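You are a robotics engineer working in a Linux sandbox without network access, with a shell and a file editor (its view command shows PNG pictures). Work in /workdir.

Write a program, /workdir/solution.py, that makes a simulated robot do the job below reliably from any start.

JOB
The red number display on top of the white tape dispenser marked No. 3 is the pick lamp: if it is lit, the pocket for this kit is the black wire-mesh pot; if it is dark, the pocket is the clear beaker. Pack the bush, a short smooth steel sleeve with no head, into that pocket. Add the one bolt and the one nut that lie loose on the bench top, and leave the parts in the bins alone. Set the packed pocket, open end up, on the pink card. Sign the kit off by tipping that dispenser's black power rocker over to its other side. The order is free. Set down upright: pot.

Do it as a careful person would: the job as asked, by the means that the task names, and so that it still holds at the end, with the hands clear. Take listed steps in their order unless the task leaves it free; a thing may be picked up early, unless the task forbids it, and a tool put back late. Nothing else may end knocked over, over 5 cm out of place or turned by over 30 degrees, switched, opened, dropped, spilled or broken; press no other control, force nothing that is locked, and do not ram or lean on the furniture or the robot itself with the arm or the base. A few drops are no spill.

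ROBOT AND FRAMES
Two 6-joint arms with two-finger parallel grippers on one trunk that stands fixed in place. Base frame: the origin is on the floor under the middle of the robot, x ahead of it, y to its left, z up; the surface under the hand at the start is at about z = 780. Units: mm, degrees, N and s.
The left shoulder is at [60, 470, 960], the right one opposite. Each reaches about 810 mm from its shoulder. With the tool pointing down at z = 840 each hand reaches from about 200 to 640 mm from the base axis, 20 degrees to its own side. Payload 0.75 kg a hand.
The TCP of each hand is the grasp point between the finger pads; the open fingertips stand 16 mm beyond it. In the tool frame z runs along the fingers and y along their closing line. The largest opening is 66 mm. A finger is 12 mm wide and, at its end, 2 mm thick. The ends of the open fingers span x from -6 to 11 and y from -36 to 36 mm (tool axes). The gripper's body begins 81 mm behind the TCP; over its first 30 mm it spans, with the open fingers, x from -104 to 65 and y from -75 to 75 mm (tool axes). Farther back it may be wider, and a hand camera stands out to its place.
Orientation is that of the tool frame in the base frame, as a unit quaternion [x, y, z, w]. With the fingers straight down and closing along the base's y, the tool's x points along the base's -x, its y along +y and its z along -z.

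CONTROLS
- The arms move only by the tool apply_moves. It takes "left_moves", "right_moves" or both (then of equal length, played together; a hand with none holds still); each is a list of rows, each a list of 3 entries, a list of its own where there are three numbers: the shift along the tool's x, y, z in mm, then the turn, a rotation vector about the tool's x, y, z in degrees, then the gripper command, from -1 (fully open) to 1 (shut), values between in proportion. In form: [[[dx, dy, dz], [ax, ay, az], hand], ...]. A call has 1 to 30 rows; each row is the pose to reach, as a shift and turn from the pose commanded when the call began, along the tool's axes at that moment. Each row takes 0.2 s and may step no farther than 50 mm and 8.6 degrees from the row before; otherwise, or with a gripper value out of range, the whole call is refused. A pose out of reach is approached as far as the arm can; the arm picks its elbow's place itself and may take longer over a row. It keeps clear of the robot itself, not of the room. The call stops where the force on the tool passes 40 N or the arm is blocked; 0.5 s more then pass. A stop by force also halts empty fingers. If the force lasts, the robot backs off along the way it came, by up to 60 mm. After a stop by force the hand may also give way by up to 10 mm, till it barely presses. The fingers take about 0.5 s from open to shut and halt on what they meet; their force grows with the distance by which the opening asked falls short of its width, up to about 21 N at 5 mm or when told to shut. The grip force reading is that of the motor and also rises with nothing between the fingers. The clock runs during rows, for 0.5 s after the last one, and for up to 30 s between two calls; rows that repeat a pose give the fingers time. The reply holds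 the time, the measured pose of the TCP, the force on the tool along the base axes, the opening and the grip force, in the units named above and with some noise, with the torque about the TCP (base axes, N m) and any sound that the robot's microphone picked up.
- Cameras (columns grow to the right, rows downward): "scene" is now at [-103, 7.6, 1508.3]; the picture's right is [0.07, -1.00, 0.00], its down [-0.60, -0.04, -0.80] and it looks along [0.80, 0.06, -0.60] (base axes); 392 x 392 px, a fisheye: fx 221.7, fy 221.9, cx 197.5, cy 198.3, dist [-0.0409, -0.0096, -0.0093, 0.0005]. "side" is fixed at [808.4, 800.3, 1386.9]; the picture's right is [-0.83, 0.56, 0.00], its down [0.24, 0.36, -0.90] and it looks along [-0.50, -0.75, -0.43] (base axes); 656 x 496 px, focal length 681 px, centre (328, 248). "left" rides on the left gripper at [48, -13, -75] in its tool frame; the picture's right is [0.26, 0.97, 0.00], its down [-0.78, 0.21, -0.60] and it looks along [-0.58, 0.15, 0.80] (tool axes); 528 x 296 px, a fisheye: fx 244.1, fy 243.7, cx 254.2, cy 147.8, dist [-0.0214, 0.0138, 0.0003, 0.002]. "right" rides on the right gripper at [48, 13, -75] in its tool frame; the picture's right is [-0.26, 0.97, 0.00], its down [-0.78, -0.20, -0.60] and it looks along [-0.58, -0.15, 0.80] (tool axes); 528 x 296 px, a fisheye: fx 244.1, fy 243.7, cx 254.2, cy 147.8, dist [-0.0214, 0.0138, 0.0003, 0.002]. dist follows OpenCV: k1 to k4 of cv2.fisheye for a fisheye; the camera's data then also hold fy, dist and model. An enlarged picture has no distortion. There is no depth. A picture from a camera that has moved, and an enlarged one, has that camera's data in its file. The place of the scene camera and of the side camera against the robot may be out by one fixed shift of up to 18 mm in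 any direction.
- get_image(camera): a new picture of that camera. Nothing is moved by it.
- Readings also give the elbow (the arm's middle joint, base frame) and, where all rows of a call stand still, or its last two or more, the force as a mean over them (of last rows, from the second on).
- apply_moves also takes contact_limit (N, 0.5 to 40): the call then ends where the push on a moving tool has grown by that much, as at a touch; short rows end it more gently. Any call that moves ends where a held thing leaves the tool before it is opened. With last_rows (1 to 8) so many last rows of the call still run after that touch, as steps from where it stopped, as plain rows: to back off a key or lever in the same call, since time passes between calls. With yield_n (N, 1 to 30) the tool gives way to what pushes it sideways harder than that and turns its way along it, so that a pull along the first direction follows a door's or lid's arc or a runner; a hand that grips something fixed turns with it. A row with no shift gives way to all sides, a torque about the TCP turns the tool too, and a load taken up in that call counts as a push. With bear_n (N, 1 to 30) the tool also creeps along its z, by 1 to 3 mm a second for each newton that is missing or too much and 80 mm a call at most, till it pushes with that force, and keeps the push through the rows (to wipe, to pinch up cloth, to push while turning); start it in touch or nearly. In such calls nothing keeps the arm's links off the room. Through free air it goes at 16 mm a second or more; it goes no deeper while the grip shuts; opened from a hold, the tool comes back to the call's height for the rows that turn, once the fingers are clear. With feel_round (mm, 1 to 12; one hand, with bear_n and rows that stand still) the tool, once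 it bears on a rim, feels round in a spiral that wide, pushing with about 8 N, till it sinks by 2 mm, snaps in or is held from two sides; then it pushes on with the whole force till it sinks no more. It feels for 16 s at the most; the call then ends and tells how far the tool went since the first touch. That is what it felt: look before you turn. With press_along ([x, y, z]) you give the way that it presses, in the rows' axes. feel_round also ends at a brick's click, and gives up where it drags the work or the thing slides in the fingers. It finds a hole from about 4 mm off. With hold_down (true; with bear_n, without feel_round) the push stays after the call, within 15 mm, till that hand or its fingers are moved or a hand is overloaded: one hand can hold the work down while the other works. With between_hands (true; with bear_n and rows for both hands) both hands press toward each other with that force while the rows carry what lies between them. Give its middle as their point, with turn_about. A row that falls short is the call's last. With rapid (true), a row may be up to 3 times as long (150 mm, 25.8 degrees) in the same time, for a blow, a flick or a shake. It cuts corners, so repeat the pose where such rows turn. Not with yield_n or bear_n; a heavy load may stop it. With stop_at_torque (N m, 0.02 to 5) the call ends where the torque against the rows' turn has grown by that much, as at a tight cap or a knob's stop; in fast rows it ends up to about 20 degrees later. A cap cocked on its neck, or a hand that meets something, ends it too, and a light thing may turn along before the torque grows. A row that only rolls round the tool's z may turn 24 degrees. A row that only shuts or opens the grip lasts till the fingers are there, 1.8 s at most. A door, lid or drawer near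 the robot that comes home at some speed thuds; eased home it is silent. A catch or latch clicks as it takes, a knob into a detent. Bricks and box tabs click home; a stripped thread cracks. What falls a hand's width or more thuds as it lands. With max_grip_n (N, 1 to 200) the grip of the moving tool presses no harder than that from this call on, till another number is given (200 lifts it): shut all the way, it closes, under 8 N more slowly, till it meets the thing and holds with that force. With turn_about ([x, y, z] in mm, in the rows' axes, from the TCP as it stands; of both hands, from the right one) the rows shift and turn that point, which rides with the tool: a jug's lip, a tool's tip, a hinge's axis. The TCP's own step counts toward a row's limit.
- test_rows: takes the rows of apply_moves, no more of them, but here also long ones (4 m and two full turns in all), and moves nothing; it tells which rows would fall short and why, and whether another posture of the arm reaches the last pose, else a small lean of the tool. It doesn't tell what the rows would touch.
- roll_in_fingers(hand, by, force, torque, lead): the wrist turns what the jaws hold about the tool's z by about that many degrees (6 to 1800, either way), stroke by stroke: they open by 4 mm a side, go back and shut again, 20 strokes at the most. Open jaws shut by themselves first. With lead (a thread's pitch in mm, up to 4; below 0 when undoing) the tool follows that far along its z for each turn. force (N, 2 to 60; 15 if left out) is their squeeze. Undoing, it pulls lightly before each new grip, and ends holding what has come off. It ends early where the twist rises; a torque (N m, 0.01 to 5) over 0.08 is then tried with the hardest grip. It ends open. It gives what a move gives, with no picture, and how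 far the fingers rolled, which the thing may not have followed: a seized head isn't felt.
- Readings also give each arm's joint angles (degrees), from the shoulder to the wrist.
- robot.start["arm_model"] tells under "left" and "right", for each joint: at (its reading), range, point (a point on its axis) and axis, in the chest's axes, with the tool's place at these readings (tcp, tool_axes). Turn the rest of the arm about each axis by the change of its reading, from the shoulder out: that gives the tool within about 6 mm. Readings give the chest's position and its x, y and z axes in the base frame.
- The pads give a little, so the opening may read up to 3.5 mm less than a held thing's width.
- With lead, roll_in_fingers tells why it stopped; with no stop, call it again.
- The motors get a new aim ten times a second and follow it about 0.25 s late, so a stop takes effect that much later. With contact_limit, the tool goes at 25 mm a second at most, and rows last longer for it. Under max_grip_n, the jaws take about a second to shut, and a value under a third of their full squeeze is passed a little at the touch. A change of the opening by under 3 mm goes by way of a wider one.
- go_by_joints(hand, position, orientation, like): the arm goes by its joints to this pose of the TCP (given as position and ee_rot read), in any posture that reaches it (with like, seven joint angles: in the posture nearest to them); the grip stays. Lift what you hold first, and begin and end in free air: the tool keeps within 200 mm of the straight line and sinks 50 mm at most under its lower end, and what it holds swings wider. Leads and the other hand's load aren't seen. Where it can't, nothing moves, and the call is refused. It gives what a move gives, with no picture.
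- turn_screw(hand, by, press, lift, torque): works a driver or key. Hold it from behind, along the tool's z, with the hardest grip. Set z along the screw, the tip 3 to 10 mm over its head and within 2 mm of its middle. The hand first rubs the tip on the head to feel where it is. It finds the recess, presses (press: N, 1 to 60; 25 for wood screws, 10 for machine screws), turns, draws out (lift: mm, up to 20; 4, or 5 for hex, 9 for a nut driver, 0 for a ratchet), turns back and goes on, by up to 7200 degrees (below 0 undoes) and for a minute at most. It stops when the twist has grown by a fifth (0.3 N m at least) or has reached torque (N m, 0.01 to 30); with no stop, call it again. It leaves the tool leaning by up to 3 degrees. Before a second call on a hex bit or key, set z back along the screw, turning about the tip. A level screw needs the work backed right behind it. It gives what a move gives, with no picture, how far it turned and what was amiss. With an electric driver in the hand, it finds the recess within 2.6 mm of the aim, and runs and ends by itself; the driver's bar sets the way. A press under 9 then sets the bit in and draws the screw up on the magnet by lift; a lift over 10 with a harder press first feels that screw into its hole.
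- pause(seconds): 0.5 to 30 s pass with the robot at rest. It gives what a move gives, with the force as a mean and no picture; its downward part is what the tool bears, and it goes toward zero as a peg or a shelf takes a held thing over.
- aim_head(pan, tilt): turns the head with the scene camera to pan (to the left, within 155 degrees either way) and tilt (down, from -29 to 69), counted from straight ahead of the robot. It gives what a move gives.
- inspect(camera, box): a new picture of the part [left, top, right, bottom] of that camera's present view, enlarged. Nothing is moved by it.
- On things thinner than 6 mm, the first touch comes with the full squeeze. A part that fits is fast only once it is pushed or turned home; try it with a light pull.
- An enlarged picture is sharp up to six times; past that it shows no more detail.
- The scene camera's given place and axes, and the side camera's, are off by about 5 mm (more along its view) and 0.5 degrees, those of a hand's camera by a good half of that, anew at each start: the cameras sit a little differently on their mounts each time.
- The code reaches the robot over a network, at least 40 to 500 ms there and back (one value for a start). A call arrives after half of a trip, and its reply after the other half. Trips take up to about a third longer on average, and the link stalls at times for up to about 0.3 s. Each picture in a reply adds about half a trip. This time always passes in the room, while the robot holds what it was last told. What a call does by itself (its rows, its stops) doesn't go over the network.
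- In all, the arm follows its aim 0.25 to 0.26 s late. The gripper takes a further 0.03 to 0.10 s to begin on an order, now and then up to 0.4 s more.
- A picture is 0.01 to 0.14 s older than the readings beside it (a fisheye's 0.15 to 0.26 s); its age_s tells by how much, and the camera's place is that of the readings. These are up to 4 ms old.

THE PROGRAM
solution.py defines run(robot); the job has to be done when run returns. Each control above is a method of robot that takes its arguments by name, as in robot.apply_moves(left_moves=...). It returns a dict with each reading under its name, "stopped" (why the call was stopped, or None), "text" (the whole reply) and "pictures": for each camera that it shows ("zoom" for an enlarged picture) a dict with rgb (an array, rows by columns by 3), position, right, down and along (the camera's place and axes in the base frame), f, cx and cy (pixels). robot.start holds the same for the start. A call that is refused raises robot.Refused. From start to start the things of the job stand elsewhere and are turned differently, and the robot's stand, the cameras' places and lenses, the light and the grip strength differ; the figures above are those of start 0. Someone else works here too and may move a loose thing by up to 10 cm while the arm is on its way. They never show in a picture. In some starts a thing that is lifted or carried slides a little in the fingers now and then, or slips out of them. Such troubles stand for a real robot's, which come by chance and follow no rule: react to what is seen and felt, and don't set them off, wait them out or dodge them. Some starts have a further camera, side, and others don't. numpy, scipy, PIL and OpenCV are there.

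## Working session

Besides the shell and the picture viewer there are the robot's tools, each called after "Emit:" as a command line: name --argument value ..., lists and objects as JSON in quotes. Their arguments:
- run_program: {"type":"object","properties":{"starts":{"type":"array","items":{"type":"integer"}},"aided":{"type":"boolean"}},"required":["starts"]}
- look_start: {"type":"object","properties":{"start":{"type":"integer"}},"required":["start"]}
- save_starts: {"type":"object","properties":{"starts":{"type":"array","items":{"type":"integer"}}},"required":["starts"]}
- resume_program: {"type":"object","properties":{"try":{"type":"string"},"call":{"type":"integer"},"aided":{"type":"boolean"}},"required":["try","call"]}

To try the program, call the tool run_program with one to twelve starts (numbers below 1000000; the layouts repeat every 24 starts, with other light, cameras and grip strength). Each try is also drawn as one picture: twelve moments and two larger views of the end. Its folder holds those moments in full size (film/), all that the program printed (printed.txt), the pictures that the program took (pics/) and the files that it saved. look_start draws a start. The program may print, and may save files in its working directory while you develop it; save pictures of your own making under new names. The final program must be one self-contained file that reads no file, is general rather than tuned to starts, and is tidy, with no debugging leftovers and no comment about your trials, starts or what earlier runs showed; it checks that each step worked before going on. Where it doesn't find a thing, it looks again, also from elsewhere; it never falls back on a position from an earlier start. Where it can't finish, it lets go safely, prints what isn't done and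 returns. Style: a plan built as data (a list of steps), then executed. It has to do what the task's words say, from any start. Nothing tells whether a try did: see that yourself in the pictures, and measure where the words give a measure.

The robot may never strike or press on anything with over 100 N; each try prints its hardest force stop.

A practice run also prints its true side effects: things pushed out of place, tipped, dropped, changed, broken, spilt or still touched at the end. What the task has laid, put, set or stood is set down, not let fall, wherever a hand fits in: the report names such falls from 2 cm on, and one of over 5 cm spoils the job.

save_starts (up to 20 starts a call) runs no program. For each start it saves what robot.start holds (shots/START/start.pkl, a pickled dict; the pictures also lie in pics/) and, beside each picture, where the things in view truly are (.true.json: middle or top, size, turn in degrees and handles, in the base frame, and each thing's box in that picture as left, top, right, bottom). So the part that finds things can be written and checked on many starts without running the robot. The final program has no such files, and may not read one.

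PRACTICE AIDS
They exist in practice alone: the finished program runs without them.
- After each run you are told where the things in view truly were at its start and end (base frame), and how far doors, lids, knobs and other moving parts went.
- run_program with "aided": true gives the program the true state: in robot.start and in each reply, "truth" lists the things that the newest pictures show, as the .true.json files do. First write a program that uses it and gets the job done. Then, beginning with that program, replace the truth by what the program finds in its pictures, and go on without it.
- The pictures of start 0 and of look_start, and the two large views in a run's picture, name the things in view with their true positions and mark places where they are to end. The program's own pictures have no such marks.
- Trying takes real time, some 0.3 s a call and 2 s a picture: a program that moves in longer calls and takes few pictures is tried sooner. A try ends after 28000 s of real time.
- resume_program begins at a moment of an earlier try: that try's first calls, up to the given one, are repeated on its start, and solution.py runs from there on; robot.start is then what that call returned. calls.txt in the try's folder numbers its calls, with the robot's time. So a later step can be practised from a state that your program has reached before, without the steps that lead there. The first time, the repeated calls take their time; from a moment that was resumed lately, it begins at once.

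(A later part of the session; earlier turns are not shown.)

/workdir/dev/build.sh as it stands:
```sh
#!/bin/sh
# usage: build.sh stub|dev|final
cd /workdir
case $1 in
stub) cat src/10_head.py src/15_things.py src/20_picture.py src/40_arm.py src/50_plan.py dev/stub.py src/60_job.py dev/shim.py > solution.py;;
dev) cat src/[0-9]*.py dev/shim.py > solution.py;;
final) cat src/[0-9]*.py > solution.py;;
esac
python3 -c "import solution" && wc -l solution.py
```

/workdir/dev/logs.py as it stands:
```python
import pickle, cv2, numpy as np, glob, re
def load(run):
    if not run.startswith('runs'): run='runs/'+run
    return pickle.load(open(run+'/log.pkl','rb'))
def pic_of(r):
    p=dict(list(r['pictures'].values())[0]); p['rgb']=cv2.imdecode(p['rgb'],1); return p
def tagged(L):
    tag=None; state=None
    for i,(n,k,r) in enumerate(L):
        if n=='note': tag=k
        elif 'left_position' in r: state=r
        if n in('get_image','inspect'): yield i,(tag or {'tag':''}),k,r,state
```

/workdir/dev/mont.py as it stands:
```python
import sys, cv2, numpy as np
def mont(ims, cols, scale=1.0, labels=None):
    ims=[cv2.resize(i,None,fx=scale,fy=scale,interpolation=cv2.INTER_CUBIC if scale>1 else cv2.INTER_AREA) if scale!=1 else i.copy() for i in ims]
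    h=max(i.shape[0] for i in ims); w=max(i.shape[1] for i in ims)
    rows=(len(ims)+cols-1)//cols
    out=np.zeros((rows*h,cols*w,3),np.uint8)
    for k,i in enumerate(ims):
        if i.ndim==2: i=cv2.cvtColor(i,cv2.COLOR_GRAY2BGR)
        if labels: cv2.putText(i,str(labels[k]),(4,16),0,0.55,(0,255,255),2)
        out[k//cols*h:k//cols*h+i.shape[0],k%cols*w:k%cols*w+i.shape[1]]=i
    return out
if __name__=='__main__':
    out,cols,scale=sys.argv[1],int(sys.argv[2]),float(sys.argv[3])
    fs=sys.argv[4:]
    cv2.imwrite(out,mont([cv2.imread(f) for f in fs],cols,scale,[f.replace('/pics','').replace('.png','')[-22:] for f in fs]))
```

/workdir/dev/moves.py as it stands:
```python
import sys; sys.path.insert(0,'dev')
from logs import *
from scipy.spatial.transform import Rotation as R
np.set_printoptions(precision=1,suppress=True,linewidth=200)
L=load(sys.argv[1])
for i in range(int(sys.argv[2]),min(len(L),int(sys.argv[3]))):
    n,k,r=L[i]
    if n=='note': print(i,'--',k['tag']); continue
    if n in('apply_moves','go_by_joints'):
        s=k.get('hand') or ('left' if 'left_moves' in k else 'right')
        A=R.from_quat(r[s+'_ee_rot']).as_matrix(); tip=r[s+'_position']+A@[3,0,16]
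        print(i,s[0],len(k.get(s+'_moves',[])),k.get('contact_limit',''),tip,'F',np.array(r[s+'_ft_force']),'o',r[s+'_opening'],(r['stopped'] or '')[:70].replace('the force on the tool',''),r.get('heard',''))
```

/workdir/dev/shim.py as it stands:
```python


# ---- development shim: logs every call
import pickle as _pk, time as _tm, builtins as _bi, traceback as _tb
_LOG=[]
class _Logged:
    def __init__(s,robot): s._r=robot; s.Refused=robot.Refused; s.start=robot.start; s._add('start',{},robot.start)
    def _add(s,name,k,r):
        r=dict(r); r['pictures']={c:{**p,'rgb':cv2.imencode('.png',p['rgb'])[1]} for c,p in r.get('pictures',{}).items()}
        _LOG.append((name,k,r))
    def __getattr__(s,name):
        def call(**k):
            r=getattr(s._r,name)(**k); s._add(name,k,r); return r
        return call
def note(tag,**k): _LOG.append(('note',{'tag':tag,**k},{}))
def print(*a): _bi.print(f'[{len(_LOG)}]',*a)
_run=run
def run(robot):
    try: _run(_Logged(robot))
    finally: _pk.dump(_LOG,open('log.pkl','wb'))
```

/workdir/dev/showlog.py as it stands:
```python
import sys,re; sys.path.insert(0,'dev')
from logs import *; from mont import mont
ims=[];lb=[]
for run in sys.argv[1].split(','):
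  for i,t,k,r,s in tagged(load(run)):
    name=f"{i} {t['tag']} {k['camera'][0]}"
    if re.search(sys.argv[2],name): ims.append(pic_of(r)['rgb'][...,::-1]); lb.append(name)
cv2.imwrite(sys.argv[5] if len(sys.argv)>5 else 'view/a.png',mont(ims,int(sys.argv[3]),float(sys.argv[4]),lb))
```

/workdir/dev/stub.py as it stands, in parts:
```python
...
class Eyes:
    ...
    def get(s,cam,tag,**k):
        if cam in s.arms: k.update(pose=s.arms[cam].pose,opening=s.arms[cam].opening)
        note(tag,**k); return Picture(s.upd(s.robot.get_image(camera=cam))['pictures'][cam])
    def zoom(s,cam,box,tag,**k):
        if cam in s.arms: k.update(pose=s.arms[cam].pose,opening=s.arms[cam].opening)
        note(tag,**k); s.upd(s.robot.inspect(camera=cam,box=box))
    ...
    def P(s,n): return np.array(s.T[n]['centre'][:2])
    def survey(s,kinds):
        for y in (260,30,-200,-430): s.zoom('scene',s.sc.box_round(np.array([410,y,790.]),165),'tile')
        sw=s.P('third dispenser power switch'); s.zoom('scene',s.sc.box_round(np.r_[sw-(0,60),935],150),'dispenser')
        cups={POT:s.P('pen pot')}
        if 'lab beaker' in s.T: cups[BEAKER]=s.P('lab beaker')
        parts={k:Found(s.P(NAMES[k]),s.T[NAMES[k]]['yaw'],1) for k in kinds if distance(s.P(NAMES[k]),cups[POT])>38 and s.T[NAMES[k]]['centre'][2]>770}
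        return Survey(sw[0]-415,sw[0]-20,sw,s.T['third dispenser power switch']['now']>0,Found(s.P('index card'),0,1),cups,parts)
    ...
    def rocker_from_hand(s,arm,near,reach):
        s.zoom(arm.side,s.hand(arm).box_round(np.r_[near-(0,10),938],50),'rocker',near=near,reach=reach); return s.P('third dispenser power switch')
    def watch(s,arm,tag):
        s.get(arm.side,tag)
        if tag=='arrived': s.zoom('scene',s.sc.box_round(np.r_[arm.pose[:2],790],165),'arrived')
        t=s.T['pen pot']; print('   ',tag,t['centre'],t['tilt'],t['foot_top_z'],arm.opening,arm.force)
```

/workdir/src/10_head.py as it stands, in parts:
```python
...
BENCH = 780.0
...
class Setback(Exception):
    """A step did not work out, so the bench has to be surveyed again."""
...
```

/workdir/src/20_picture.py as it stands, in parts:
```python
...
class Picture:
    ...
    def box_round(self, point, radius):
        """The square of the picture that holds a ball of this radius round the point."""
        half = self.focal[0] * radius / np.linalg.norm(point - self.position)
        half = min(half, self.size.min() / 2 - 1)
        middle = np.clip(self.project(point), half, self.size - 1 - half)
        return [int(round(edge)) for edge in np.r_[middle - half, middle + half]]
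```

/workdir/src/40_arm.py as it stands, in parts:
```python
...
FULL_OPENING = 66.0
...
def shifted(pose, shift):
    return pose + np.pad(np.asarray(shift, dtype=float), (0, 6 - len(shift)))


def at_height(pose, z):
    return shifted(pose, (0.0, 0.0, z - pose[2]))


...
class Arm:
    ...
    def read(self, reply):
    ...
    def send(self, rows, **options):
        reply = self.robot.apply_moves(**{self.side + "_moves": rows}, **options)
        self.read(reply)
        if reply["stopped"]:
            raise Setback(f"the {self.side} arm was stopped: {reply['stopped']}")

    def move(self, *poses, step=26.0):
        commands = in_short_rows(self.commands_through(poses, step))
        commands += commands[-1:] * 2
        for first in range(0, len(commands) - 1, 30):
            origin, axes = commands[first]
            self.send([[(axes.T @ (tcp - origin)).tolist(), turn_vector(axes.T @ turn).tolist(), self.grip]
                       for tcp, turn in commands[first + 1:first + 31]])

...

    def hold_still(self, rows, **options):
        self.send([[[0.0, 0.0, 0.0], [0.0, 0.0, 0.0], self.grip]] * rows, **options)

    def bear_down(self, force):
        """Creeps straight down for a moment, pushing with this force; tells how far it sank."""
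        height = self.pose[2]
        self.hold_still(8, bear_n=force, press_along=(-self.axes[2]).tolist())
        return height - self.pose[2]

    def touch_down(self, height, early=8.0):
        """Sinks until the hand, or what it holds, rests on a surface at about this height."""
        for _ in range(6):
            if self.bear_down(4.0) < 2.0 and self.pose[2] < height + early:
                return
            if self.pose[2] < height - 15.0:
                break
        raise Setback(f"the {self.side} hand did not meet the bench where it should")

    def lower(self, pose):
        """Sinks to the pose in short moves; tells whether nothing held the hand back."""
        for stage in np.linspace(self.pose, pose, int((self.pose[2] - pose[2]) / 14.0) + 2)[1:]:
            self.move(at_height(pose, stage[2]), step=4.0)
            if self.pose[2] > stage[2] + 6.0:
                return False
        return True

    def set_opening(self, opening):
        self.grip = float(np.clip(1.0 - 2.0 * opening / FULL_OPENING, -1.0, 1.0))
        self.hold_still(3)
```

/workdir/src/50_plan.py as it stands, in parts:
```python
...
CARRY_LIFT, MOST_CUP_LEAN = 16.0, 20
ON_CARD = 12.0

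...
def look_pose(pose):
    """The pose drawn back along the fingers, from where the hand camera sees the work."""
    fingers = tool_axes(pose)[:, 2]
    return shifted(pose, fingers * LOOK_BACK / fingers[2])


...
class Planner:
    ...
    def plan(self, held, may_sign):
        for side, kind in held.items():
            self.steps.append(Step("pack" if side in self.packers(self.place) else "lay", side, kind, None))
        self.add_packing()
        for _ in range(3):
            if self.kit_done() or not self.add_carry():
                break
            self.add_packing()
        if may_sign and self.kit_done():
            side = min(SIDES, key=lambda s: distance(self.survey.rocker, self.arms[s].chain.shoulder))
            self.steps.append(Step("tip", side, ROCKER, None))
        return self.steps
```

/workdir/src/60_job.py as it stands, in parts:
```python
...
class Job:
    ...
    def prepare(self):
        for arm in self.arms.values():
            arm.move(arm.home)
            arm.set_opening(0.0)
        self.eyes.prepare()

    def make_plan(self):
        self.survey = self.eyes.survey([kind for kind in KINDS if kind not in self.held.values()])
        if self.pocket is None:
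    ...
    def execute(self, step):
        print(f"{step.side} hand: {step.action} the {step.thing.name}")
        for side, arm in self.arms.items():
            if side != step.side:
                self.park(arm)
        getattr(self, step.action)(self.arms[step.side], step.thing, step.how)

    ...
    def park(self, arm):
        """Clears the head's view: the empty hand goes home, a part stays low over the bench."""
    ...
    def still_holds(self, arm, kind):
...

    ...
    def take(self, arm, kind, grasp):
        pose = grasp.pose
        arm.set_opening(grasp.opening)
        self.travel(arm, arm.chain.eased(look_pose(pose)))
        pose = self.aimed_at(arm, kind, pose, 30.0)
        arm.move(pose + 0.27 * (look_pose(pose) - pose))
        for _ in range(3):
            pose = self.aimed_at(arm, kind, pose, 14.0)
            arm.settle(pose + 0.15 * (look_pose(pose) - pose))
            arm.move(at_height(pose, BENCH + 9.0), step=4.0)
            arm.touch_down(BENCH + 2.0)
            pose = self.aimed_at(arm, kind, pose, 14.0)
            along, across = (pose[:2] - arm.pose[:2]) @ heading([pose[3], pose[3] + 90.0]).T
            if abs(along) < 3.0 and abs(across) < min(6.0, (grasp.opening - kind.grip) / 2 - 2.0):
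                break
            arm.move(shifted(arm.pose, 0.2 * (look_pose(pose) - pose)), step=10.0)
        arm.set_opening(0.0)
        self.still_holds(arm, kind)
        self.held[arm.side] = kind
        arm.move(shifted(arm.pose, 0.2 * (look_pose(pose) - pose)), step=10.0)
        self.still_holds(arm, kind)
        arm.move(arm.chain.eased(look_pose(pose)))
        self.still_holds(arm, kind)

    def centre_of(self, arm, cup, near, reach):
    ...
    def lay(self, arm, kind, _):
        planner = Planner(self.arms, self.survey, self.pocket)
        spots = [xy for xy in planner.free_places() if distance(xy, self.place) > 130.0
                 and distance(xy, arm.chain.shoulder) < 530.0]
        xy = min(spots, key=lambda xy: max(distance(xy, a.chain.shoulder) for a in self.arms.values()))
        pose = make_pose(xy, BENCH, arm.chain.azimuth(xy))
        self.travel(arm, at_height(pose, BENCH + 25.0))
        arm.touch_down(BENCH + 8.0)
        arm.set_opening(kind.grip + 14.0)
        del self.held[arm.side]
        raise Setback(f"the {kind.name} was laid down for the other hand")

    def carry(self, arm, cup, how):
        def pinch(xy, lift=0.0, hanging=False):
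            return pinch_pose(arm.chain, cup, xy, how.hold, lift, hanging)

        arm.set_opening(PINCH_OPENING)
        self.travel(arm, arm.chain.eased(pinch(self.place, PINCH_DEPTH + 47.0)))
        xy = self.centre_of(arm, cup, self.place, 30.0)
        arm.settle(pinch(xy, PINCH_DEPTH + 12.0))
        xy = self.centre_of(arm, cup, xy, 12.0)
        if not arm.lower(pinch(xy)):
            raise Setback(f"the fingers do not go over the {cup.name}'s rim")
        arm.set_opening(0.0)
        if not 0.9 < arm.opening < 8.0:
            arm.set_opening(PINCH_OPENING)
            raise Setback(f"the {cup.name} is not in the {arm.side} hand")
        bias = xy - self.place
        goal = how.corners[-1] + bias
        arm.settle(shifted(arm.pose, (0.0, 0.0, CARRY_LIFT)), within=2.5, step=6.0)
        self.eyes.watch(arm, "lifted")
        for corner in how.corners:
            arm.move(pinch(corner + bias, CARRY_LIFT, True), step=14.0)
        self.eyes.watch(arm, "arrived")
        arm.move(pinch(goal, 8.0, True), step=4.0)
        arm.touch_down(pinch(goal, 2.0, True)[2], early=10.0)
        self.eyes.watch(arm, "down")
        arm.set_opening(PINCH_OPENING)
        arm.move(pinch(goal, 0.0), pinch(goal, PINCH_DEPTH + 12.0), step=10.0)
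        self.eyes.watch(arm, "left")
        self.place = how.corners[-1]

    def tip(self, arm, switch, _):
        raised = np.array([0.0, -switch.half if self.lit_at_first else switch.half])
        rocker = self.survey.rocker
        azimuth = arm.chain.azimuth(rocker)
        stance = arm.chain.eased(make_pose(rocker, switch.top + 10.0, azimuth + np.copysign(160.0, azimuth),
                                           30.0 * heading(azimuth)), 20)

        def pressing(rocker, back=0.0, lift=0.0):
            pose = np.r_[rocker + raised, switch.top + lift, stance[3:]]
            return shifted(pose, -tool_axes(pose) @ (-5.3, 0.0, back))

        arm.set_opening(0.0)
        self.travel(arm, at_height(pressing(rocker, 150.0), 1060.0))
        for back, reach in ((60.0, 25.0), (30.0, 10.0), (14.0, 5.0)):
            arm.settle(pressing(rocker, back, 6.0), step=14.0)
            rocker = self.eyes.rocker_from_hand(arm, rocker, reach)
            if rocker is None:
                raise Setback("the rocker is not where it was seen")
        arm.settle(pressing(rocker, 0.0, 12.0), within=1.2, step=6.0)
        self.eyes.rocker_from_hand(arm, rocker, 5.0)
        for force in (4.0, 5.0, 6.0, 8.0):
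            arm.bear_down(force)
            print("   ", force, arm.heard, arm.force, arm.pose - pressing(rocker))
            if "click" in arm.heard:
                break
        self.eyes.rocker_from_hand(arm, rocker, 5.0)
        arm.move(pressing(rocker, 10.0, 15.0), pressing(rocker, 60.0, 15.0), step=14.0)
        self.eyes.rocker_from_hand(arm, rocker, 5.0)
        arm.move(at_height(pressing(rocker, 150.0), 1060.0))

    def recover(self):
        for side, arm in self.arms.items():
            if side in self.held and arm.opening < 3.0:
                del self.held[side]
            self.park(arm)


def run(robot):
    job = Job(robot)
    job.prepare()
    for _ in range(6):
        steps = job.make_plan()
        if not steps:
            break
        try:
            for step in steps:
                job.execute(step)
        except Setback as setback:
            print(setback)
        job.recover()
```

```bash
cd /workdir; python3 dev/moves.py 011_start25 51 75; python3 dev/moves.py 011_start33 157 182; python3 dev/showlog.py 011_start25 'part' 3 0.6 view/b.png;  python3 dev/showlog.py 011_start33 'rocker' 6 0.5 view/a.png; python3 dev/mont.py view/c.png 1 1 view/b.png view/a.png; python3 - <<'E'
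import sys; sys.path.insert(0,'dev')
from logs import *
for i,t,k,r,s in tagged(load('011_start25')):
    if i>45: print(i,t['tag'],[(x['name'],x['centre'],x['yaw']) for x in r['truth'] if x['name'] in('pen pot','bolt')])
for i,t,k,r,s in tagged(load('011_start33')):
    if t['tag']=='rocker': print(i,[x['now'] for x in r['truth'] if 'power' in x['name']])
E
```

```text
51 l 4  [324.6  32.2 923.7] F [-0.1  2.  -8.8] o 25.6  
52 l 24  [ 299.5  471.2 1136.7] F [ -9.1  -1.1 -11.5] o 25.6  
53 r 3  [ 301.3 -468.7 1131.2] F [-0.4  1.7 -0.9] o 33.8  
54 r 25  [ 422.3 -103.1  886.9] F [2.5 3.5 5.4] o 33.8  
55 -- part
57 r 6  [420.2 -87.1 811. ] F [3.7 2.7 6.3] o 33.8  
58 -- part
60 r 4  [423.7 -81.9 799. ] F [-11.3 -11.7   3.2] o 33.8  
61 r 3  [422.  -84.3 797.7] F [17.7 16.8 -4.9] o 33.8  
62 r 5  [425.2 -80.5 792.6] F [-15.1 -15.2   1.5] o 33.8  
63 r 8  [426.4 -79.7 785.4] F [-11.5 -12.3  11.5] o 34.6  
64 r 8  [426.3 -79.7 785.4] F [ -9.3 -10.5   9.3] o 34.4  
65 -- part
67 r 3  [424.4 -77.7 785. ] F [-8.9 -7.4  7.2] o 8.1  
68 r 5  [424.  -80.7 808.8] F [16.1 16.2 -6.4] o 0.0  
69 r 7  [423.5 -81.2 809.6] F [0.7 0.9 1.6] o 0.0 stopped in row 1 (right hand): the held thing left the tool; the comma 
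157 l 30  [ 460.7  339.4 1074.3] F [-3.   1.8  3.3] o 0.0  
158 l 15  [ 606.4  301.5 1059.3] F [-15.6   4.4  -6.1] o 0.0  
159 l 9  [665.  284.1 994.3] F [-17.1   5.4  -2.4] o 0.0  
160 -- rocker
162 l 5  [684.  278.  975.7] F [-19.3   5.5  -1.6] o 0.0  
163 -- rocker
165 l 4  [694.6 275.7 966.7] F [-21.6   6.7  -3.5] o 0.0  
166 l 3  [693.2 276.4 960.3] F [-0.4  0.6  4.4] o 0.0  
167 -- rocker
169 l 4  [702.8 273.5 956.7] F [-22.1   6.3  -3.5] o 0.0  
170 -- rocker
172 l 8  [704.8 272.2 940.2] F [5.  0.  5.8] o 0.0  
173 l 8  [706.  270.8 939.3] F [ 4.5 -1.1  8.8] o 0.0  
174 l 8  [706.9 269.7 939.3] F [12.1 -4.3 11.7] o 0.0  
175 l 8  [707.7 269.1 939.2] F [ 8.5 -3.6 11.8] o 0.0  
176 -- rocker
178 l 10  [ 661.8  284.6 1005.4] F [21.2 -5.8  0.9] o 0.0  
179 -- rocker
181 l 6  [ 607.5  301.6 1062.4] F [18.8 -5.8  2.7] o 0.0  
46 down [('pen pot', [351.0, -1.0, 831.0], 55.0), ('bolt', [422.0, -82.0, 789.0], -89.0)]
50 left [('pen pot', [352.0, -3.0, 829.0], 54.0), ('bolt', [422.0, -82.0, 789.0], -89.0)]
56 part [('pen pot', [443.0, 11.0, 829.0], 55.0), ('bolt', [422.0, -82.0, 789.0], -89.0)]
59 part [('pen pot', [443.0, 11.0, 829.0], 55.0), ('bolt', [422.0, -82.0, 789.0], -89.0)]
66 part [('pen pot', [443.0, 11.0, 829.0], 55.0), ('bolt', [422.0, -82.0, 789.0], -89.0)]
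161 [7.0]
164 [7.0]
168 [7.0]
171 [7.0]
177 [-7.0]
180 [-7.0]
```

View /workdir/view/c.png

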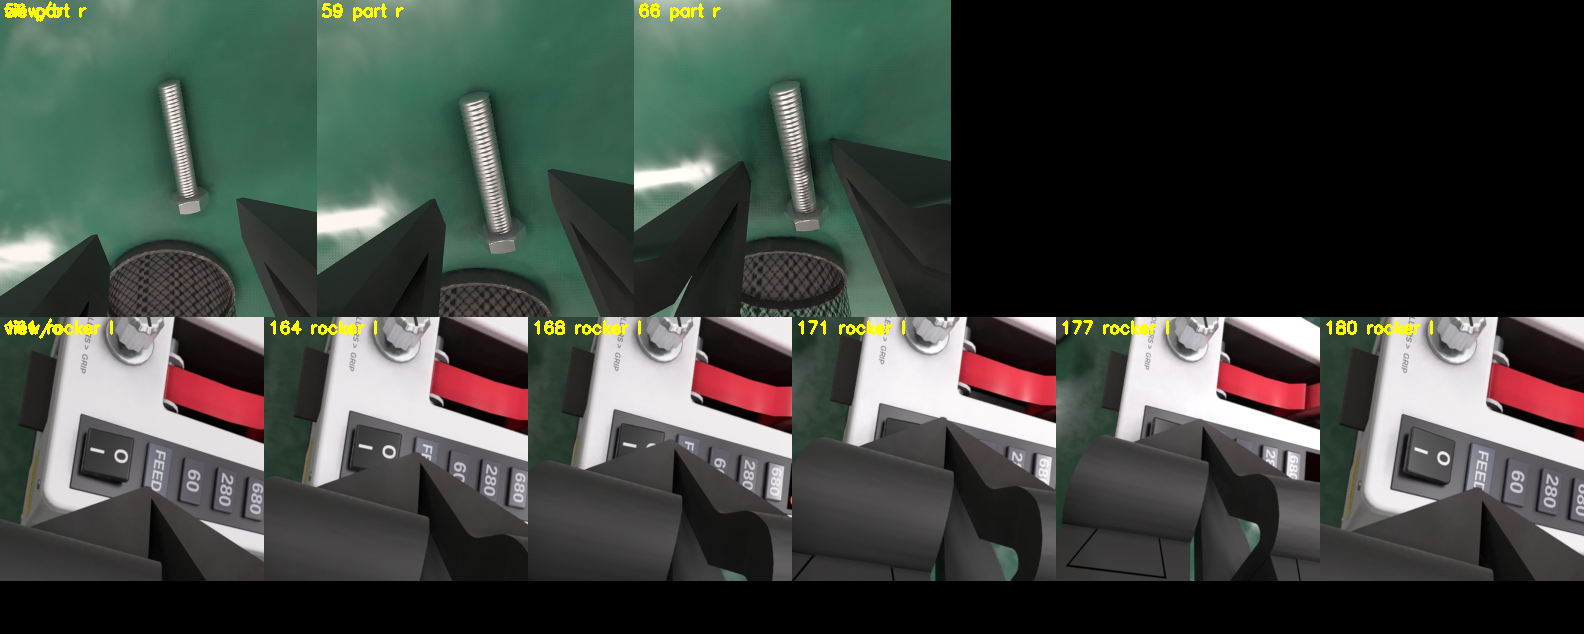

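```bash
cd /workdir; python3 - <<'E'
import sys; sys.path.insert(0,'dev')
from logs import *
for run in('011_start33','011_start25'):
  for i,(n,k,r) in enumerate(load(run)):
    if 'heard' in r: print(run,i,n,r['heard'])
L=load('011_start33'); print(L[173][2]['text'][:120])
E
python3 - <<'E'
s=open('/workdir/src/60_job.py').read()
s=s.replace('''            if side in self.held and arm.opening < 3.0:
                del self.held[side]
            self.park(arm)
''','''            for _ in range(3):
                if arm.opening < 3.0:
                    self.held.pop(side, None)
                try:
                    self.park(arm)
                    break
                except Setback as setback:
                    print(setback)
''')
s=s.replace('''        for force in (4.0, 5.0, 6.0, 8.0):
            arm.bear_down(force)
            print("   ", force, arm.heard, arm.force, arm.pose - pressing(rocker))
            if "click" in arm.heard:
                break
        self.eyes.rocker_from_hand(arm, rocker, 5.0)
''','''        for force in (4.0, 4.0, 6.0):
            arm.bear_down(force)
            print("   ", force, arm.heard, arm.force, (arm.pose - pressing(rocker))[:3], self.eyes.switch(arm))
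''').replace("((60.0, 25.0), (30.0, 10.0), (14.0, 5.0))","((70.0, 25.0), (40.0, 10.0))").replace('''step=6.0)
        self.eyes.rocker_from_hand(arm, rocker, 5.0)
        for force''','''step=6.0)
        for force''').replace('for _ in range(6):\n        steps','for _ in range(8):\n        steps').replace('''        print(f"{step.side} hand: {step.action} the {step.thing.name}")
''','''        note("step", step=(step.action, step.side, step.thing.name))
''')
open('/workdir/src/60_job.py','w').write(s)
s=open('/workdir/dev/stub.py').read()
s=s.replace('''        t=s.T['pen pot']; print('   ',tag,t['centre'],t['tilt'],t['foot_top_z'],arm.opening,arm.force)
''','''    def switch(s,arm):
        s.get(arm.side,'press'); return s.T['third dispenser power switch']['now']
''')
open('/workdir/dev/stub.py','w').write(s)
s=open('/workdir/src/50_plan.py').read().replace('ON_CARD = 12.0','ON_CARD = 16.0')
open('/workdir/src/50_plan.py','w').write(s)
E
dev/build.sh stub
```

```text
time_s: 206.3
left_position: [693.4, 273.5, 949.2]
left_ee_rot: [0.932, 0.025, 0.343, 0.113]
left_ft_force: [4.5, -1.1, 
855 solution.py
```

Emit:
run_program --starts '[28,29,30,31,32,34]' --aided true

```text
start 28: the program ran to its end; ended at 251 s after 161 calls; force stops 0; side effects: none; picture: runs/012_start28/film.png
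truly, at the start (base frame, mm): steel spacer middle [260.0, -170.0, 785.0], turned -102.0 degrees; pen pot middle [481.0, -322.0, 829.0], turned 80.0 degrees; bolt middle [292.0, -268.0, 789.0], turned -46.0 degrees; nut middle [495.0, -205.0, 784.0], turned -87.0 degrees; index card middle [341.0, -4.0, 781.0], turned 35.0 degrees; third dispenser power switch middle [648.0, 279.0, 939.0], turned to 7.0 degrees (shut -7.0, open 7.0)
truly, at the end (base frame, mm): steel spacer middle [326.0, 0.0, 791.0], turned -111.0 degrees; pen pot middle [339.0, 1.0, 831.0], turned 123.0 degrees; bolt middle [334.0, -3.0, 799.0], turned 74.0 degrees; nut middle [349.0, 7.0, 790.0], turned 41.0 degrees; index card middle [341.0, -4.0, 781.0], turned 35.0 degrees; third dispenser power switch middle [648.0, 279.0, 939.0], turned to -7.0 degrees (shut -7.0, open 7.0); lab beaker middle [443.0, -450.0, 827.0], turned -90.0 degrees
truly, parts that move: third dispenser power switch turns from -7 (shut) to 7 (open) degrees: 7 at the start, -7 to 7 on the way, -7 at the end; pressure roller wheel turns from 0 (shut) to 360 (open) degrees: 1.3 at the start, 1.3 to 1.3 on the way, 1.3 at the end; third dispenser mode switch turns from -7 (shut) to 7 (open) degrees: -7 at the start, -7 to -7 on the way, -7 at the end; third dispenser reel hub turns from 0 (shut) to 360 (open) degrees: 0 at the start, 0 to 0 on the way, -0 at the end; third dispenser long length key slides from 0 (shut) to 2 (open) mm: -0 at the start, -0 to -0 on the way, -0 at the end; third dispenser short length key slides from 0 (shut) to 2 (open) mm: -0 at the start, -0 to -0 on the way, -0 at the end; third dispenser tab length key slides from 0 (shut) to 2 (open) mm: -0 at the start, -0 to -0 on the way, -0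 at the end; third dispenser feed key slides from 0 (shut) to 2 (open) mm: -0 at the start, -0 to -0 on the way, -0 at the end
[30] the bush is not where it was seen
[200]     4.0 click [ 9.1 -3.9 12.9] [ 0.3 -0.6 -1.6] -7.0
[203]     4.0  [ 9.5 -3.7 13.1] [ 0.3 -0.6 -1.6] -7.0
[206]     6.0  [ 4.3 -1.7 12. ] [ 0.4 -0.8 -1.6] -7.0

start 29: the program ran to its end; ended at 255 s after 149 calls; force stops 0; side effects: none; picture: runs/012_start29/film.png
truly, at the start (base frame, mm): steel spacer middle [400.0, -127.0, 785.0], turned 145.0 degrees; pen pot middle [482.0, 14.0, 829.0], turned -139.0 degrees; bolt middle [310.0, -136.0, 789.0], turned 21.0 degrees; nut middle [429.0, -306.0, 784.0], turned -171.0 degrees; index card middle [351.0, 14.0, 781.0], turned 162.0 degrees; third dispenser power switch middle [698.0, 279.0, 939.0], turned to 7.0 degrees (shut -7.0, open 7.0)
truly, at the end (base frame, mm): steel spacer middle [322.0, 25.0, 791.0], turned -120.0 degrees; pen pot middle [321.0, 5.0, 831.0], turned -158.0 degrees; bolt middle [327.0, -2.0, 795.0], turned 47.0 degrees; nut middle [303.0, 27.0, 790.0], turned -22.0 degrees; index card middle [327.0, 12.0, 781.0], turned 163.0 degrees; third dispenser power switch middle [698.0, 279.0, 939.0], turned to -7.0 degrees (shut -7.0, open 7.0); lab beaker middle [493.0, -383.0, 827.0], turned -90.0 degrees
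truly, parts that move: third dispenser power switch turns from -7 (shut) to 7 (open) degrees: 7 at the start, -7 to 7 on the way, -7 at the end; third dispenser mode switch turns from -7 (shut) to 7 (open) degrees: -7 at the start, -7 to -7 on the way, -7 at the end; third dispenser long length key slides from 0 (shut) to 2 (open) mm: -0 at the start, -0 to -0 on the way, -0 at the end; third dispenser short length key slides from 0 (shut) to 2 (open) mm: -0 at the start, -0 to -0 on the way, -0 at the end; third dispenser reel hub turns from 0 (shut) to 360 (open) degrees: 0 at the start, 0 to 0 on the way, -0 at the end; third dispenser tab length key slides from 0 (shut) to 2 (open) mm: -0 at the start, -0 to -0 on the way, -0 at the end; third dispenser feed key slides from 0 (shut) to 2 (open) mm: -0 at the start, -0 to -0 on the way, -0 at the end; pressure roller wheel turns from 0 (shut) to 360 (open) degrees: 1.3 at the start, 1.3 to 1.3 on the way, 1.3 at the end
[180]     4.0 click [ 8.5 -3.4  9.4] [ 1.8 -1.2 -3. ] -7.0
[183]     4.0  [ 7.3 -3.2 10.4] [ 2.2 -1.5 -3.1] -7.0
[186]     6.0  [ 5.3 -1.8 10.2] [ 2.7 -2.  -3.2] -7.0

start 30: the program ran to its end; ended at 477 s after 260 calls; force stops 0; side effects: none; picture: runs/012_start30/film.png
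truly, at the start (base frame, mm): steel spacer middle [367.0, -144.0, 785.0], turned 110.0 degrees; pen pot middle [480.0, 60.0, 829.0], turned 39.0 degrees; bolt middle [310.0, -57.0, 789.0], turned -178.0 degrees; nut middle [380.0, -53.0, 784.0], turned -149.0 degrees; index card middle [321.0, 249.0, 781.0], turned 37.0 degrees; third dispenser power switch middle [648.0, 279.0, 939.0], turned to 7.0 degrees (shut -7.0, open 7.0)
truly, at the end (base frame, mm): steel spacer middle [367.0, -144.0, 785.0], turned 110.0 degrees; pen pot middle [323.0, 261.0, 831.0], turned 55.0 degrees; bolt middle [320.0, 267.0, 792.0], turned 155.0 degrees; nut middle [298.0, 249.0, 790.0], turned 90.0 degrees; index card middle [321.0, 249.0, 781.0], turned 37.0 degrees; third dispenser power switch middle [648.0, 279.0, 939.0], turned to 7.0 degrees (shut -7.0, open 7.0)
truly, parts that move: third dispenser power switch turns from -7 (shut) to 7 (open) degrees: 7 at the start, 7 to 7 on the way, 7 at the end; third dispenser mode switch turns from -7 (shut) to 7 (open) degrees: -7 at the start, -7 to -7 on the way, -7 at the end; third dispenser long length key slides from 0 (shut) to 2 (open) mm: -0 at the start, -0 to -0 on the way, -0 at the end; third dispenser short length key slides from 0 (shut) to 2 (open) mm: -0 at the start, -0 to -0 on the way, -0 at the end; third dispenser tab length key slides from 0 (shut) to 2 (open) mm: -0 at the start, -0 to -0 on the way, -0 at the end; third dispenser reel hub turns from 0 (shut) to 360 (open) degrees: 0 at the start, 0 to 0 on the way, 0 at the end; third dispenser feed key slides from 0 (shut) to 2 (open) mm: -0 at the start, -0 to -0 on the way, -0 at the end; third dispenser roller knob turns from -70 (shut) to 70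 (open) degrees: 70 at the start, 70 to 70 on the way, 70 at the end
[144] the left hand did not meet the bench where it should
[173] the left hand did not meet the bench where it should
[202] the left hand did not meet the bench where it should
[231] the left hand did not meet the bench where it should
[260] the left hand did not meet the bench where it should
[291] the left hand did not meet the bench where it should
[320] the left hand did not meet the bench where it should
[349] the left hand did not meet the bench where it should

start 31: the program ran to its end; ended at 338 s after 209 calls; force stops 0; side effects: none; picture: runs/012_start31/film.png
truly, at the start (base frame, mm): steel spacer middle [422.0, -230.0, 785.0], turned -122.0 degrees; pen pot middle [467.0, -12.0, 829.0], turned -41.0 degrees; bolt middle [286.0, 86.0, 789.0], turned 40.0 degrees; nut middle [322.0, -277.0, 784.0], turned -93.0 degrees; index card middle [361.0, 175.0, 781.0], turned 0.0 degrees; third dispenser power switch middle [648.0, 279.0, 939.0], turned to 7.0 degrees (shut -7.0, open 7.0); lab beaker middle [443.0, -313.0, 827.0], turned -90.0 degrees; third dispenser mode switch middle [648.0, 142.0, 939.0], turned to -7.0 degrees (shut -7.0, open 7.0)
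truly, at the end (base frame, mm): steel spacer middle [379.0, 186.0, 791.0], turned -58.0 degrees; pen pot middle [360.0, 176.0, 831.0], turned 2.0 degrees; bolt middle [353.0, 171.0, 794.0], turned -47.0 degrees; nut middle [366.0, 181.0, 790.0], turned -52.0 degrees; index card middle [361.0, 175.0, 781.0], turned 0.0 degrees; third dispenser power switch middle [648.0, 279.0, 939.0], turned to -7.0 degrees (shut -7.0, open 7.0); lab beaker middle [443.0, -313.0, 827.0], turned -90.0 degrees
truly, parts that move: third dispenser power switch turns from -7 (shut) to 7 (open) degrees: 7 at the start, -7 to 7 on the way, -7 at the end; third dispenser mode switch turns from -7 (shut) to 7 (open) degrees: -7 at the start, -7 to -7 on the way, -7 at the end; pressure roller wheel turns from 0 (shut) to 360 (open) degrees: 1.3 at the start, 1.3 to 1.3 on the way, 1.3 at the end; third dispenser reel hub turns from 0 (shut) to 360 (open) degrees: 0 at the start, 0 to 0 on the way, -0 at the end; third dispenser long length key slides from 0 (shut) to 2 (open) mm: -0 at the start, -0 to -0 on the way, -0 at the end; third dispenser short length key slides from 0 (shut) to 2 (open) mm: -0 at the start, -0 to -0 on the way, -0 at the end; third dispenser tab length key slides from 0 (shut) to 2 (open) mm: -0 at the start, -0 to -0 on the way, -0 at the end; third dispenser feed key slides from 0 (shut) to 2 (open) mm: -0 at the start, -0 to -0 on the way, -0 at the end
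[221]     4.0 click [13.5 -4.1  8.1] [-0.5 -0.8 -1.7] -7.0
[224]     4.0  [13.7 -3.8  8.3] [-0.2 -0.8 -1.9] -7.0
[227]     6.0  [13.8 -5.  11.2] [ 0.1 -1.1 -2. ] -7.0

start 32: the program ran to its end; ended at 314 s after 203 calls; force stops 0; side effects: none; picture: runs/012_start32/film.png
truly, at the start (base frame, mm): steel spacer middle [372.0, -213.0, 785.0], turned 90.0 degrees; pen pot middle [461.0, 11.0, 829.0], turned 84.0 degrees; bolt middle [351.0, -21.0, 789.0], turned -118.0 degrees; nut middle [543.0, -120.0, 784.0], turned 37.0 degrees; index card middle [362.0, 167.0, 781.0], turned 76.0 degrees; third dispenser power switch middle [698.0, 229.0, 939.0], turned to 7.0 degrees (shut -7.0, open 7.0); lab beaker middle [456.0, -328.0, 827.0], turned -90.0 degrees
truly, at the end (base frame, mm): steel spacer middle [371.0, 173.0, 791.0], turned -106.0 degrees; pen pot middle [359.0, 171.0, 831.0], turned 90.0 degrees; bolt middle [345.0, 181.0, 794.0], turned -132.0 degrees; nut middle [356.0, 169.0, 790.0], turned 13.0 degrees; index card middle [360.0, 171.0, 781.0], turned 76.0 degrees; third dispenser power switch middle [698.0, 229.0, 939.0], turned to -7.0 degrees (shut -7.0, open 7.0); lab beaker middle [456.0, -328.0, 827.0], turned -90.0 degrees
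truly, parts that move: third dispenser power switch turns from -7 (shut) to 7 (open) degrees: 7 at the start, -7 to 7 on the way, -7 at the end; third dispenser mode switch turns from -7 (shut) to 7 (open) degrees: -7 at the start, -7 to -7 on the way, -7 at the end; third dispenser long length key slides from 0 (shut) to 2 (open) mm: -0 at the start, -0 to -0 on the way, -0 at the end; third dispenser short length key slides from 0 (shut) to 2 (open) mm: -0 at the start, -0 to -0 on the way, -0 at the end; third dispenser reel hub turns from 0 (shut) to 360 (open) degrees: 0 at the start, 0 to 0 on the way, -0 at the end; third dispenser tab length key slides from 0 (shut) to 2 (open) mm: -0 at the start, -0 to -0 on the way, -0 at the end; third dispenser feed key slides from 0 (shut) to 2 (open) mm: -0 at the start, -0 to -0 on the way, -0 at the end; pressure roller wheel turns from 0 (shut) to 360 (open) degrees: 1.3 at the start, 1.3 to 1.3 on the way, 1.3 at the end
[213]     4.0  [ 5.5 -2.6  7.4] [ 3.  -0.8 -0. ] 6.8
[216]     4.0 click [10.5 -5.5  9.4] [ 4.7 -1.5 -1.5] -7.0
[219]     6.0  [ 5.  -2.1 10. ] [ 5.2 -2.  -1.5] -7.0

start 34: the program ran to its end; ended at 347 s after 207 calls; force stops 1, the hardest at 42 N; side effects: none; picture: runs/012_start34/film.png
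truly, at the start (base frame, mm): steel spacer middle [340.0, -217.0, 785.0], turned 159.0 degrees; pen pot middle [305.0, -40.0, 829.0], turned 92.0 degrees; bolt middle [409.0, 80.0, 789.0], turned 72.0 degrees; nut middle [494.0, -171.0, 784.0], turned 135.0 degrees; index card middle [302.0, 141.0, 781.0], turned 37.0 degrees; third dispenser power switch middle [648.0, 229.0, 939.0], turned to 7.0 degrees (shut -7.0, open 7.0); third dispenser tab length key middle [648.0, 185.0, 936.0], slid to -0.0 (shut 0.0, open 2.0); third dispenser feed key middle [648.0, 204.0, 936.0], slid to -0.0 (shut 0.0, open 2.0); third dispenser short length key middle [648.0, 166.0, 936.0], slid to -0.0 (shut 0.0, open 2.0); third dispenser long length key middle [648.0, 147.0, 936.0], slid to -0.0 (shut 0.0, open 2.0); lab beaker middle [443.0, -272.0, 827.0], turned -90.0 degrees; third dispenser mode switch middle [648.0, 92.0, 939.0], turned to -7.0 degrees (shut -7.0, open 7.0)
truly, at the end (base frame, mm): steel spacer middle [313.0, 162.0, 791.0], turned -112.0 degrees; pen pot middle [299.0, 153.0, 831.0], turned 104.0 degrees; bolt middle [286.0, 145.0, 794.0], turned 137.0 degrees; nut middle [297.0, 157.0, 790.0], turned 127.0 degrees; index card middle [302.0, 141.0, 781.0], turned 37.0 degrees; third dispenser power switch middle [648.0, 229.0, 939.0], turned to -7.0 degrees (shut -7.0, open 7.0); lab beaker middle [443.0, -272.0, 827.0], turned -90.0 degrees
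truly, parts that move: third dispenser power switch turns from -7 (shut) to 7 (open) degrees: 7 at the start, -7 to 7 on the way, -7 at the end; third dispenser tab length key slides from 0 (shut) to 2 (open) mm: -0 at the start, -0 to -0 on the way, -0 at the end; third dispenser feed key slides from 0 (shut) to 2 (open) mm: -0 at the start, -0 to -0 on the way, -0 at the end; third dispenser short length key slides from 0 (shut) to 2 (open) mm: -0 at the start, -0 to -0 on the way, -0 at the end; third dispenser long length key slides from 0 (shut) to 2 (open) mm: -0 at the start, -0 to -0 on the way, -0 at the end; third dispenser mode switch turns from -7 (shut) to 7 (open) degrees: -7 at the start, -7 to -7 on the way, -7 at the end; pressure roller wheel turns from 0 (shut) to 360 (open) degrees: 1.3 at the start, 1.3 to 1.3 on the way, 1.3 at the end; third dispenser reel hub turns from 0 (shut) to 360 (open) degrees: 0 at the start, 0 to 0 on the way, -0 at the end
[75] the bolt is not in the left hand
[76] the left arm was stopped: stopped in row 1 (left hand): the held thing left the tool; the commanded pose is now the measured one
[96] the bolt is not where it was seen
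[123] the right arm was stopped: stopped in row 1 (right hand): the force on the tool passed its limit at 42 N (the readings are from after the stop); the commanded pose is now the measured one
[140] the bush is not where it was seen
[271]     4.0 click [10.1 -3.9 13.3] [ 1.  -1.3  0.6] -7.0
[274]     4.0  [ 8.1 -2.6 13.2] [ 1.1 -1.4  0.5] -7.0
[277]     6.0  [10.  -4.4 13.2] [ 1.2 -1.5  0.5] -7.0
```

```bash
cd /workdir; python3 dev/moves.py 012_start30 128 145; echo; python3 dev/moves.py 012_start34 62 77;echo; python3 dev/moves.py 012_start34 114 125; cat > dev/track.py <<'E'
import sys; sys.path.insert(0,'dev')
from logs import *
last={}
for i,t,k,r,s in tagged(load(sys.argv[1])):
    out=[]
    for x in r['truth']:
        if re.search(sys.argv[2],x['name']):
            v=(*x['centre'],x.get('yaw'),x.get('tilt'))
            if last.get(x['name'])!=v: out.append((x['name'][-5:],*map(int,v))); last[x['name']]=v
    if out: print(i,t['tag'],*out)
E
python3 dev/track.py 012_start29 'pen pot|card';python3 dev/track.py 012_start34 'bolt|spacer'
```

```text
128 l 3  [323.2 256.9 894.9] F [ 5.3 -2.9 -4.6] o 34.0  
129 l 4  [322.9 257.  926.9] F [ 1.1  0.4 -9.5] o 34.0  
130 l 19  [335.  -55.8 891.6] F [ 1.3 -2.9  6.4] o 34.0  
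131 -- part
133 l 7  [ 358.9 -123.2  811.4] F [-9.9 18.6  3. ] o 34.0  
134 -- part
136 l 4  [ 361.3 -130.8  795.8] F [-9.1 19.   4.1] o 34.0  
137 l 6  [ 366.6 -143.7  790.8] F [-10.2  19.3   6.3] o 34.0  
138 l 8  [ 367.4 -145.6  790.9] F [-9.3 19.3  9.7] o 34.0  
139 l 8  [ 367.8 -146.3  790.8] F [-10.   17.8  10.1] o 34.0  
140 l 8  [ 367.9 -146.6  790.7] F [-4.   9.2  8.8] o 34.0  
141 l 8  [ 368.  -146.8  790.7] F [-7.4 14.1  9.8] o 34.0  
142 l 8  [ 368.2 -147.1  790.9] F [-7.6 15.4  9.3] o 34.0  
143 l 8  [ 368.3 -147.4  791. ] F [-8.6 17.2  9.2] o 34.0  
144 l 9  [ 368.9 -149.2  934.2] F [-0.3  1.2 -8.1] o 34.0  

62 -- part
64 l 5  [410.3  77.1 813.3] F [ 4.5 -3.   6. ] o 34.1  
65 -- part
67 l 4  [408.5  80.8 797.6] F [-6.8  7.7  3.9] o 34.1  
68 l 5  [410.8  80.3 790.3] F [-13.6  14.4   3.7] o 34.1  
69 l 8  [413.2  78.1 779.9] F [-8.7  9.5 13.5] o 34.8  
70 l 8  [413.2  78.1 779.9] F [-9.1 11.2  9.6] o 34.7  
71 -- part
73 l 3  [412.8  77.8 779.9] F [-6.4  7.7  8.7] o 8.7  
74 l 5  [413.4  77.  807.5] F [-3.1  1.7 -8.3] o 0.0  
75 l 7  [414.   76.6 814.2] F [-6.3  7.   2.4] o 0.0 stopped in row 1 (left hand): the held thing left the tool; the comman 
76 l 8  [413.6  77.2 924.6] F [ 3.6 -4.  -6.7] o 0.0  

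114 -- part
116 r 4  [ 341.5 -217.1  797.2] F [3.9 2.8 6.5] o 34.1  
117 r 5  [ 340.3 -216.3  789.4] F [4.1 2.5 6.2] o 34.1  
118 r 8  [ 340.4 -215.   780.5] F [ 3.4  0.8 17.5] o 34.5  
119 r 8  [ 340.3 -215.2  780.5] F [ 3.5  2.2 11.9] o 34.2  
120 -- part
122 r 3  [ 337.3 -222.   780.3] F [-3.4 -3.   0.2] o 18.5 stopped in row 1 (right hand):  passed its limit  
123 r 8  [ 335.6 -223.3  924.3] F [ 0.5 -0.4 -9.4] o 8.5  
124 r 18  [ 302.1 -469.6 1133.9] F [ -9.9   1.5 -12.4] o 8.5  
7 overview ('n pot', 482, 14, 829, -139, 0) (' card', 351, 14, 781, 162, 0)
37 lifted ('n pot', 487, 5, 857, -143, 14)
41 arrived ('n pot', 347, 10, 835, -158, 2) (' card', 349, 14, 781, 162, 0)
47 down ('n pot', 349, 8, 833, -156, 2) (' card', 349, 14, 781, 162, 1)
51 left ('n pot', 349, 7, 831, -157, 0) (' card', 349, 14, 781, 162, 0)
88 inside ('n pot', 340, 8, 831, -160, 0) (' card', 345, 15, 781, 160, 0)
124 inside ('n pot', 330, 8, 831, -158, 0) (' card', 335, 15, 781, 162, 0)
161 inside ('n pot', 321, 5, 831, -158, 0) (' card', 327, 12, 781, 163, 0)
7 overview ('pacer', 340, -217, 785, 159, 0) ('bolt', 409, 80, 789, 72, 0)
79 tile ('bolt', 414, 82, 789, 75, 0)
95 part ('bolt', 343, 61, 789, 70, 0)
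126 tile ('pacer', 309, -469, 1137, -178, 1)
130 tile ('pacer', 309, -469, 1138, -178, 1)
139 part ('pacer', 306, -373, 785, -178, 30)
173 cup ('pacer', 304, -34, 931, -119, 23)
176 cup ('pacer', 301, -35, 894, -118, 22)
186 inside ('pacer', 317, -37, 789, -135, 90)
210 cup ('bolt', 303, -35, 932, 116, 7)
213 cup ('bolt', 299, -34, 894, 116, 6)
223 inside ('pacer', 316, -27, 789, -126, 90) ('bolt', 286, -39, 798, 122, 66)
239 lifted ('pacer', 316, -22, 805, -124, 91) ('bolt', 286, -34, 809, 126, 60)
243 arrived ('pacer', 313, 161, 801, -112, 91) ('bolt', 286, 144, 805, 137, 60)
250 down ('pacer', 314, 162, 791, -112, 90) ('bolt', 287, 145, 794, 137, 60)
254 left ('pacer', 313, 162, 791, -112, 90) ('bolt', 286, 145, 794, 137, 60)
```

```bash
cd /workdir; python3 - <<'E'
s=open('/workdir/src/40_arm.py').read()
a=s.index('    def touch_down'); b=s.index('    def lower')
s=s[:a]+'''    def touch_down(self, height):
        """Sinks until the hand, or what it holds, rests on a surface at about this height."""
        for _ in range(6):
            if self.bear_down(3.5) < 2.0 and self.pose[2] < height + 14.0:
                self.move(shifted(self.pose, (0.0, 0.0, 1.2)))
                return
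            if self.pose[2] < height - 15.0:
                break
        raise Setback(f"the {self.side} hand did not meet the bench where it should")

'''+s[b:]
a=s.index('    def set_opening')
s=s[:a]+'''    def set_opening(self, opening, rows=1):
        grip = float(np.clip(1.0 - 2.0 * opening / FULL_OPENING, -1.0, 1.0))
        ramp = np.linspace(1.0 - 2.0 * min(self.opening / FULL_OPENING, 1.0), grip, rows + 1)[1:]
        self.grip = grip
        self.send([[[0.0, 0.0, 0.0], [0.0, 0.0, 0.0], float(np.clip(share, -1.0, 1.0))]
                   for share in (*ramp, grip, grip)])
'''
s=s.replace('''    def hold_still(self, rows, **options):
        self.send([[[0.0, 0.0, 0.0], [0.0, 0.0, 0.0], self.grip]] * rows, **options)

''','').replace('''        self.hold_still(8, bear_n=force, press_along=(-self.axes[2]).tolist())''','''        self.send([[[0.0, 0.0, 0.0], [0.0, 0.0, 0.0], self.grip]] * 8,
                  bear_n=force, press_along=(-self.axes[2]).tolist())''')
open('/workdir/src/40_arm.py','w').write(s)
s=open('/workdir/src/60_job.py').read()
s=s.replace('''            arm.move(at_height(pose, BENCH + 9.0), step=4.0)
            arm.touch_down(BENCH + 2.0)
''','''            ground = BENCH + 0.12 * np.linalg.norm(pose[4:])
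            arm.move(at_height(pose, ground + 9.0), step=4.0)
            arm.touch_down(ground)
''').replace('''        arm.set_opening(0.0)
        self.still_holds(arm, kind)
        self.held[arm.side] = kind
        arm.move(shifted(arm.pose, 0.2 * (look_pose(pose) - pose)), step=10.0)
''','''        self.held[arm.side] = kind
        arm.set_opening(0.0, rows=4)
        self.still_holds(arm, kind)
        self.eyes.watch(arm, "shut")
        arm.move(shifted(arm.pose, 0.2 * (look_pose(pose) - pose)), step=6.0)
''').replace("arm.touch_down(BENCH + 8.0)","arm.touch_down(BENCH + 4.0)").replace("arm.touch_down(pinch(goal, 2.0, True)[2], early=10.0)","arm.touch_down(pinch(goal, 2.0, True)[2])")
s=s.replace('''        for force in (4.0, 4.0, 6.0):
            arm.bear_down(force)
            print("   ", force, arm.heard, arm.force, (arm.pose - pressing(rocker))[:3], self.eyes.switch(arm))
''','''        for force in (4.0, 4.0, 5.0):
            arm.bear_down(force)
            if "click" in arm.heard:
                break
''')
open('/workdir/src/60_job.py','w').write(s)
s=open('/workdir/dev/stub.py').read()
s=s.replace('''s.zoom('scene',s.sc.box_round(np.r_[sw-(0,60),935],150),'dispenser')''','''s.zoom('scene',s.sc.box_round(np.array([660,200,935.]),200),'back'); s.zoom('scene',s.sc.box_round(np.r_[sw-(0,50),935],120),'dispenser')''')
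s=s.replace('''        s.get(arm.side,tag)
''','''        if tag in('shut','arrived','left'): s.get(arm.side,tag)
''').replace("s.zoom('scene',s.sc.box_round(np.r_[arm.pose[:2],790],165),'arrived')","s.zoom('scene',s.sc.box_round(np.r_[s.P('pen pot'),790],150),'arrived')")
open('/workdir/dev/stub.py','w').write(s)
E
dev/build.sh stub
```

```text
860 solution.py
```

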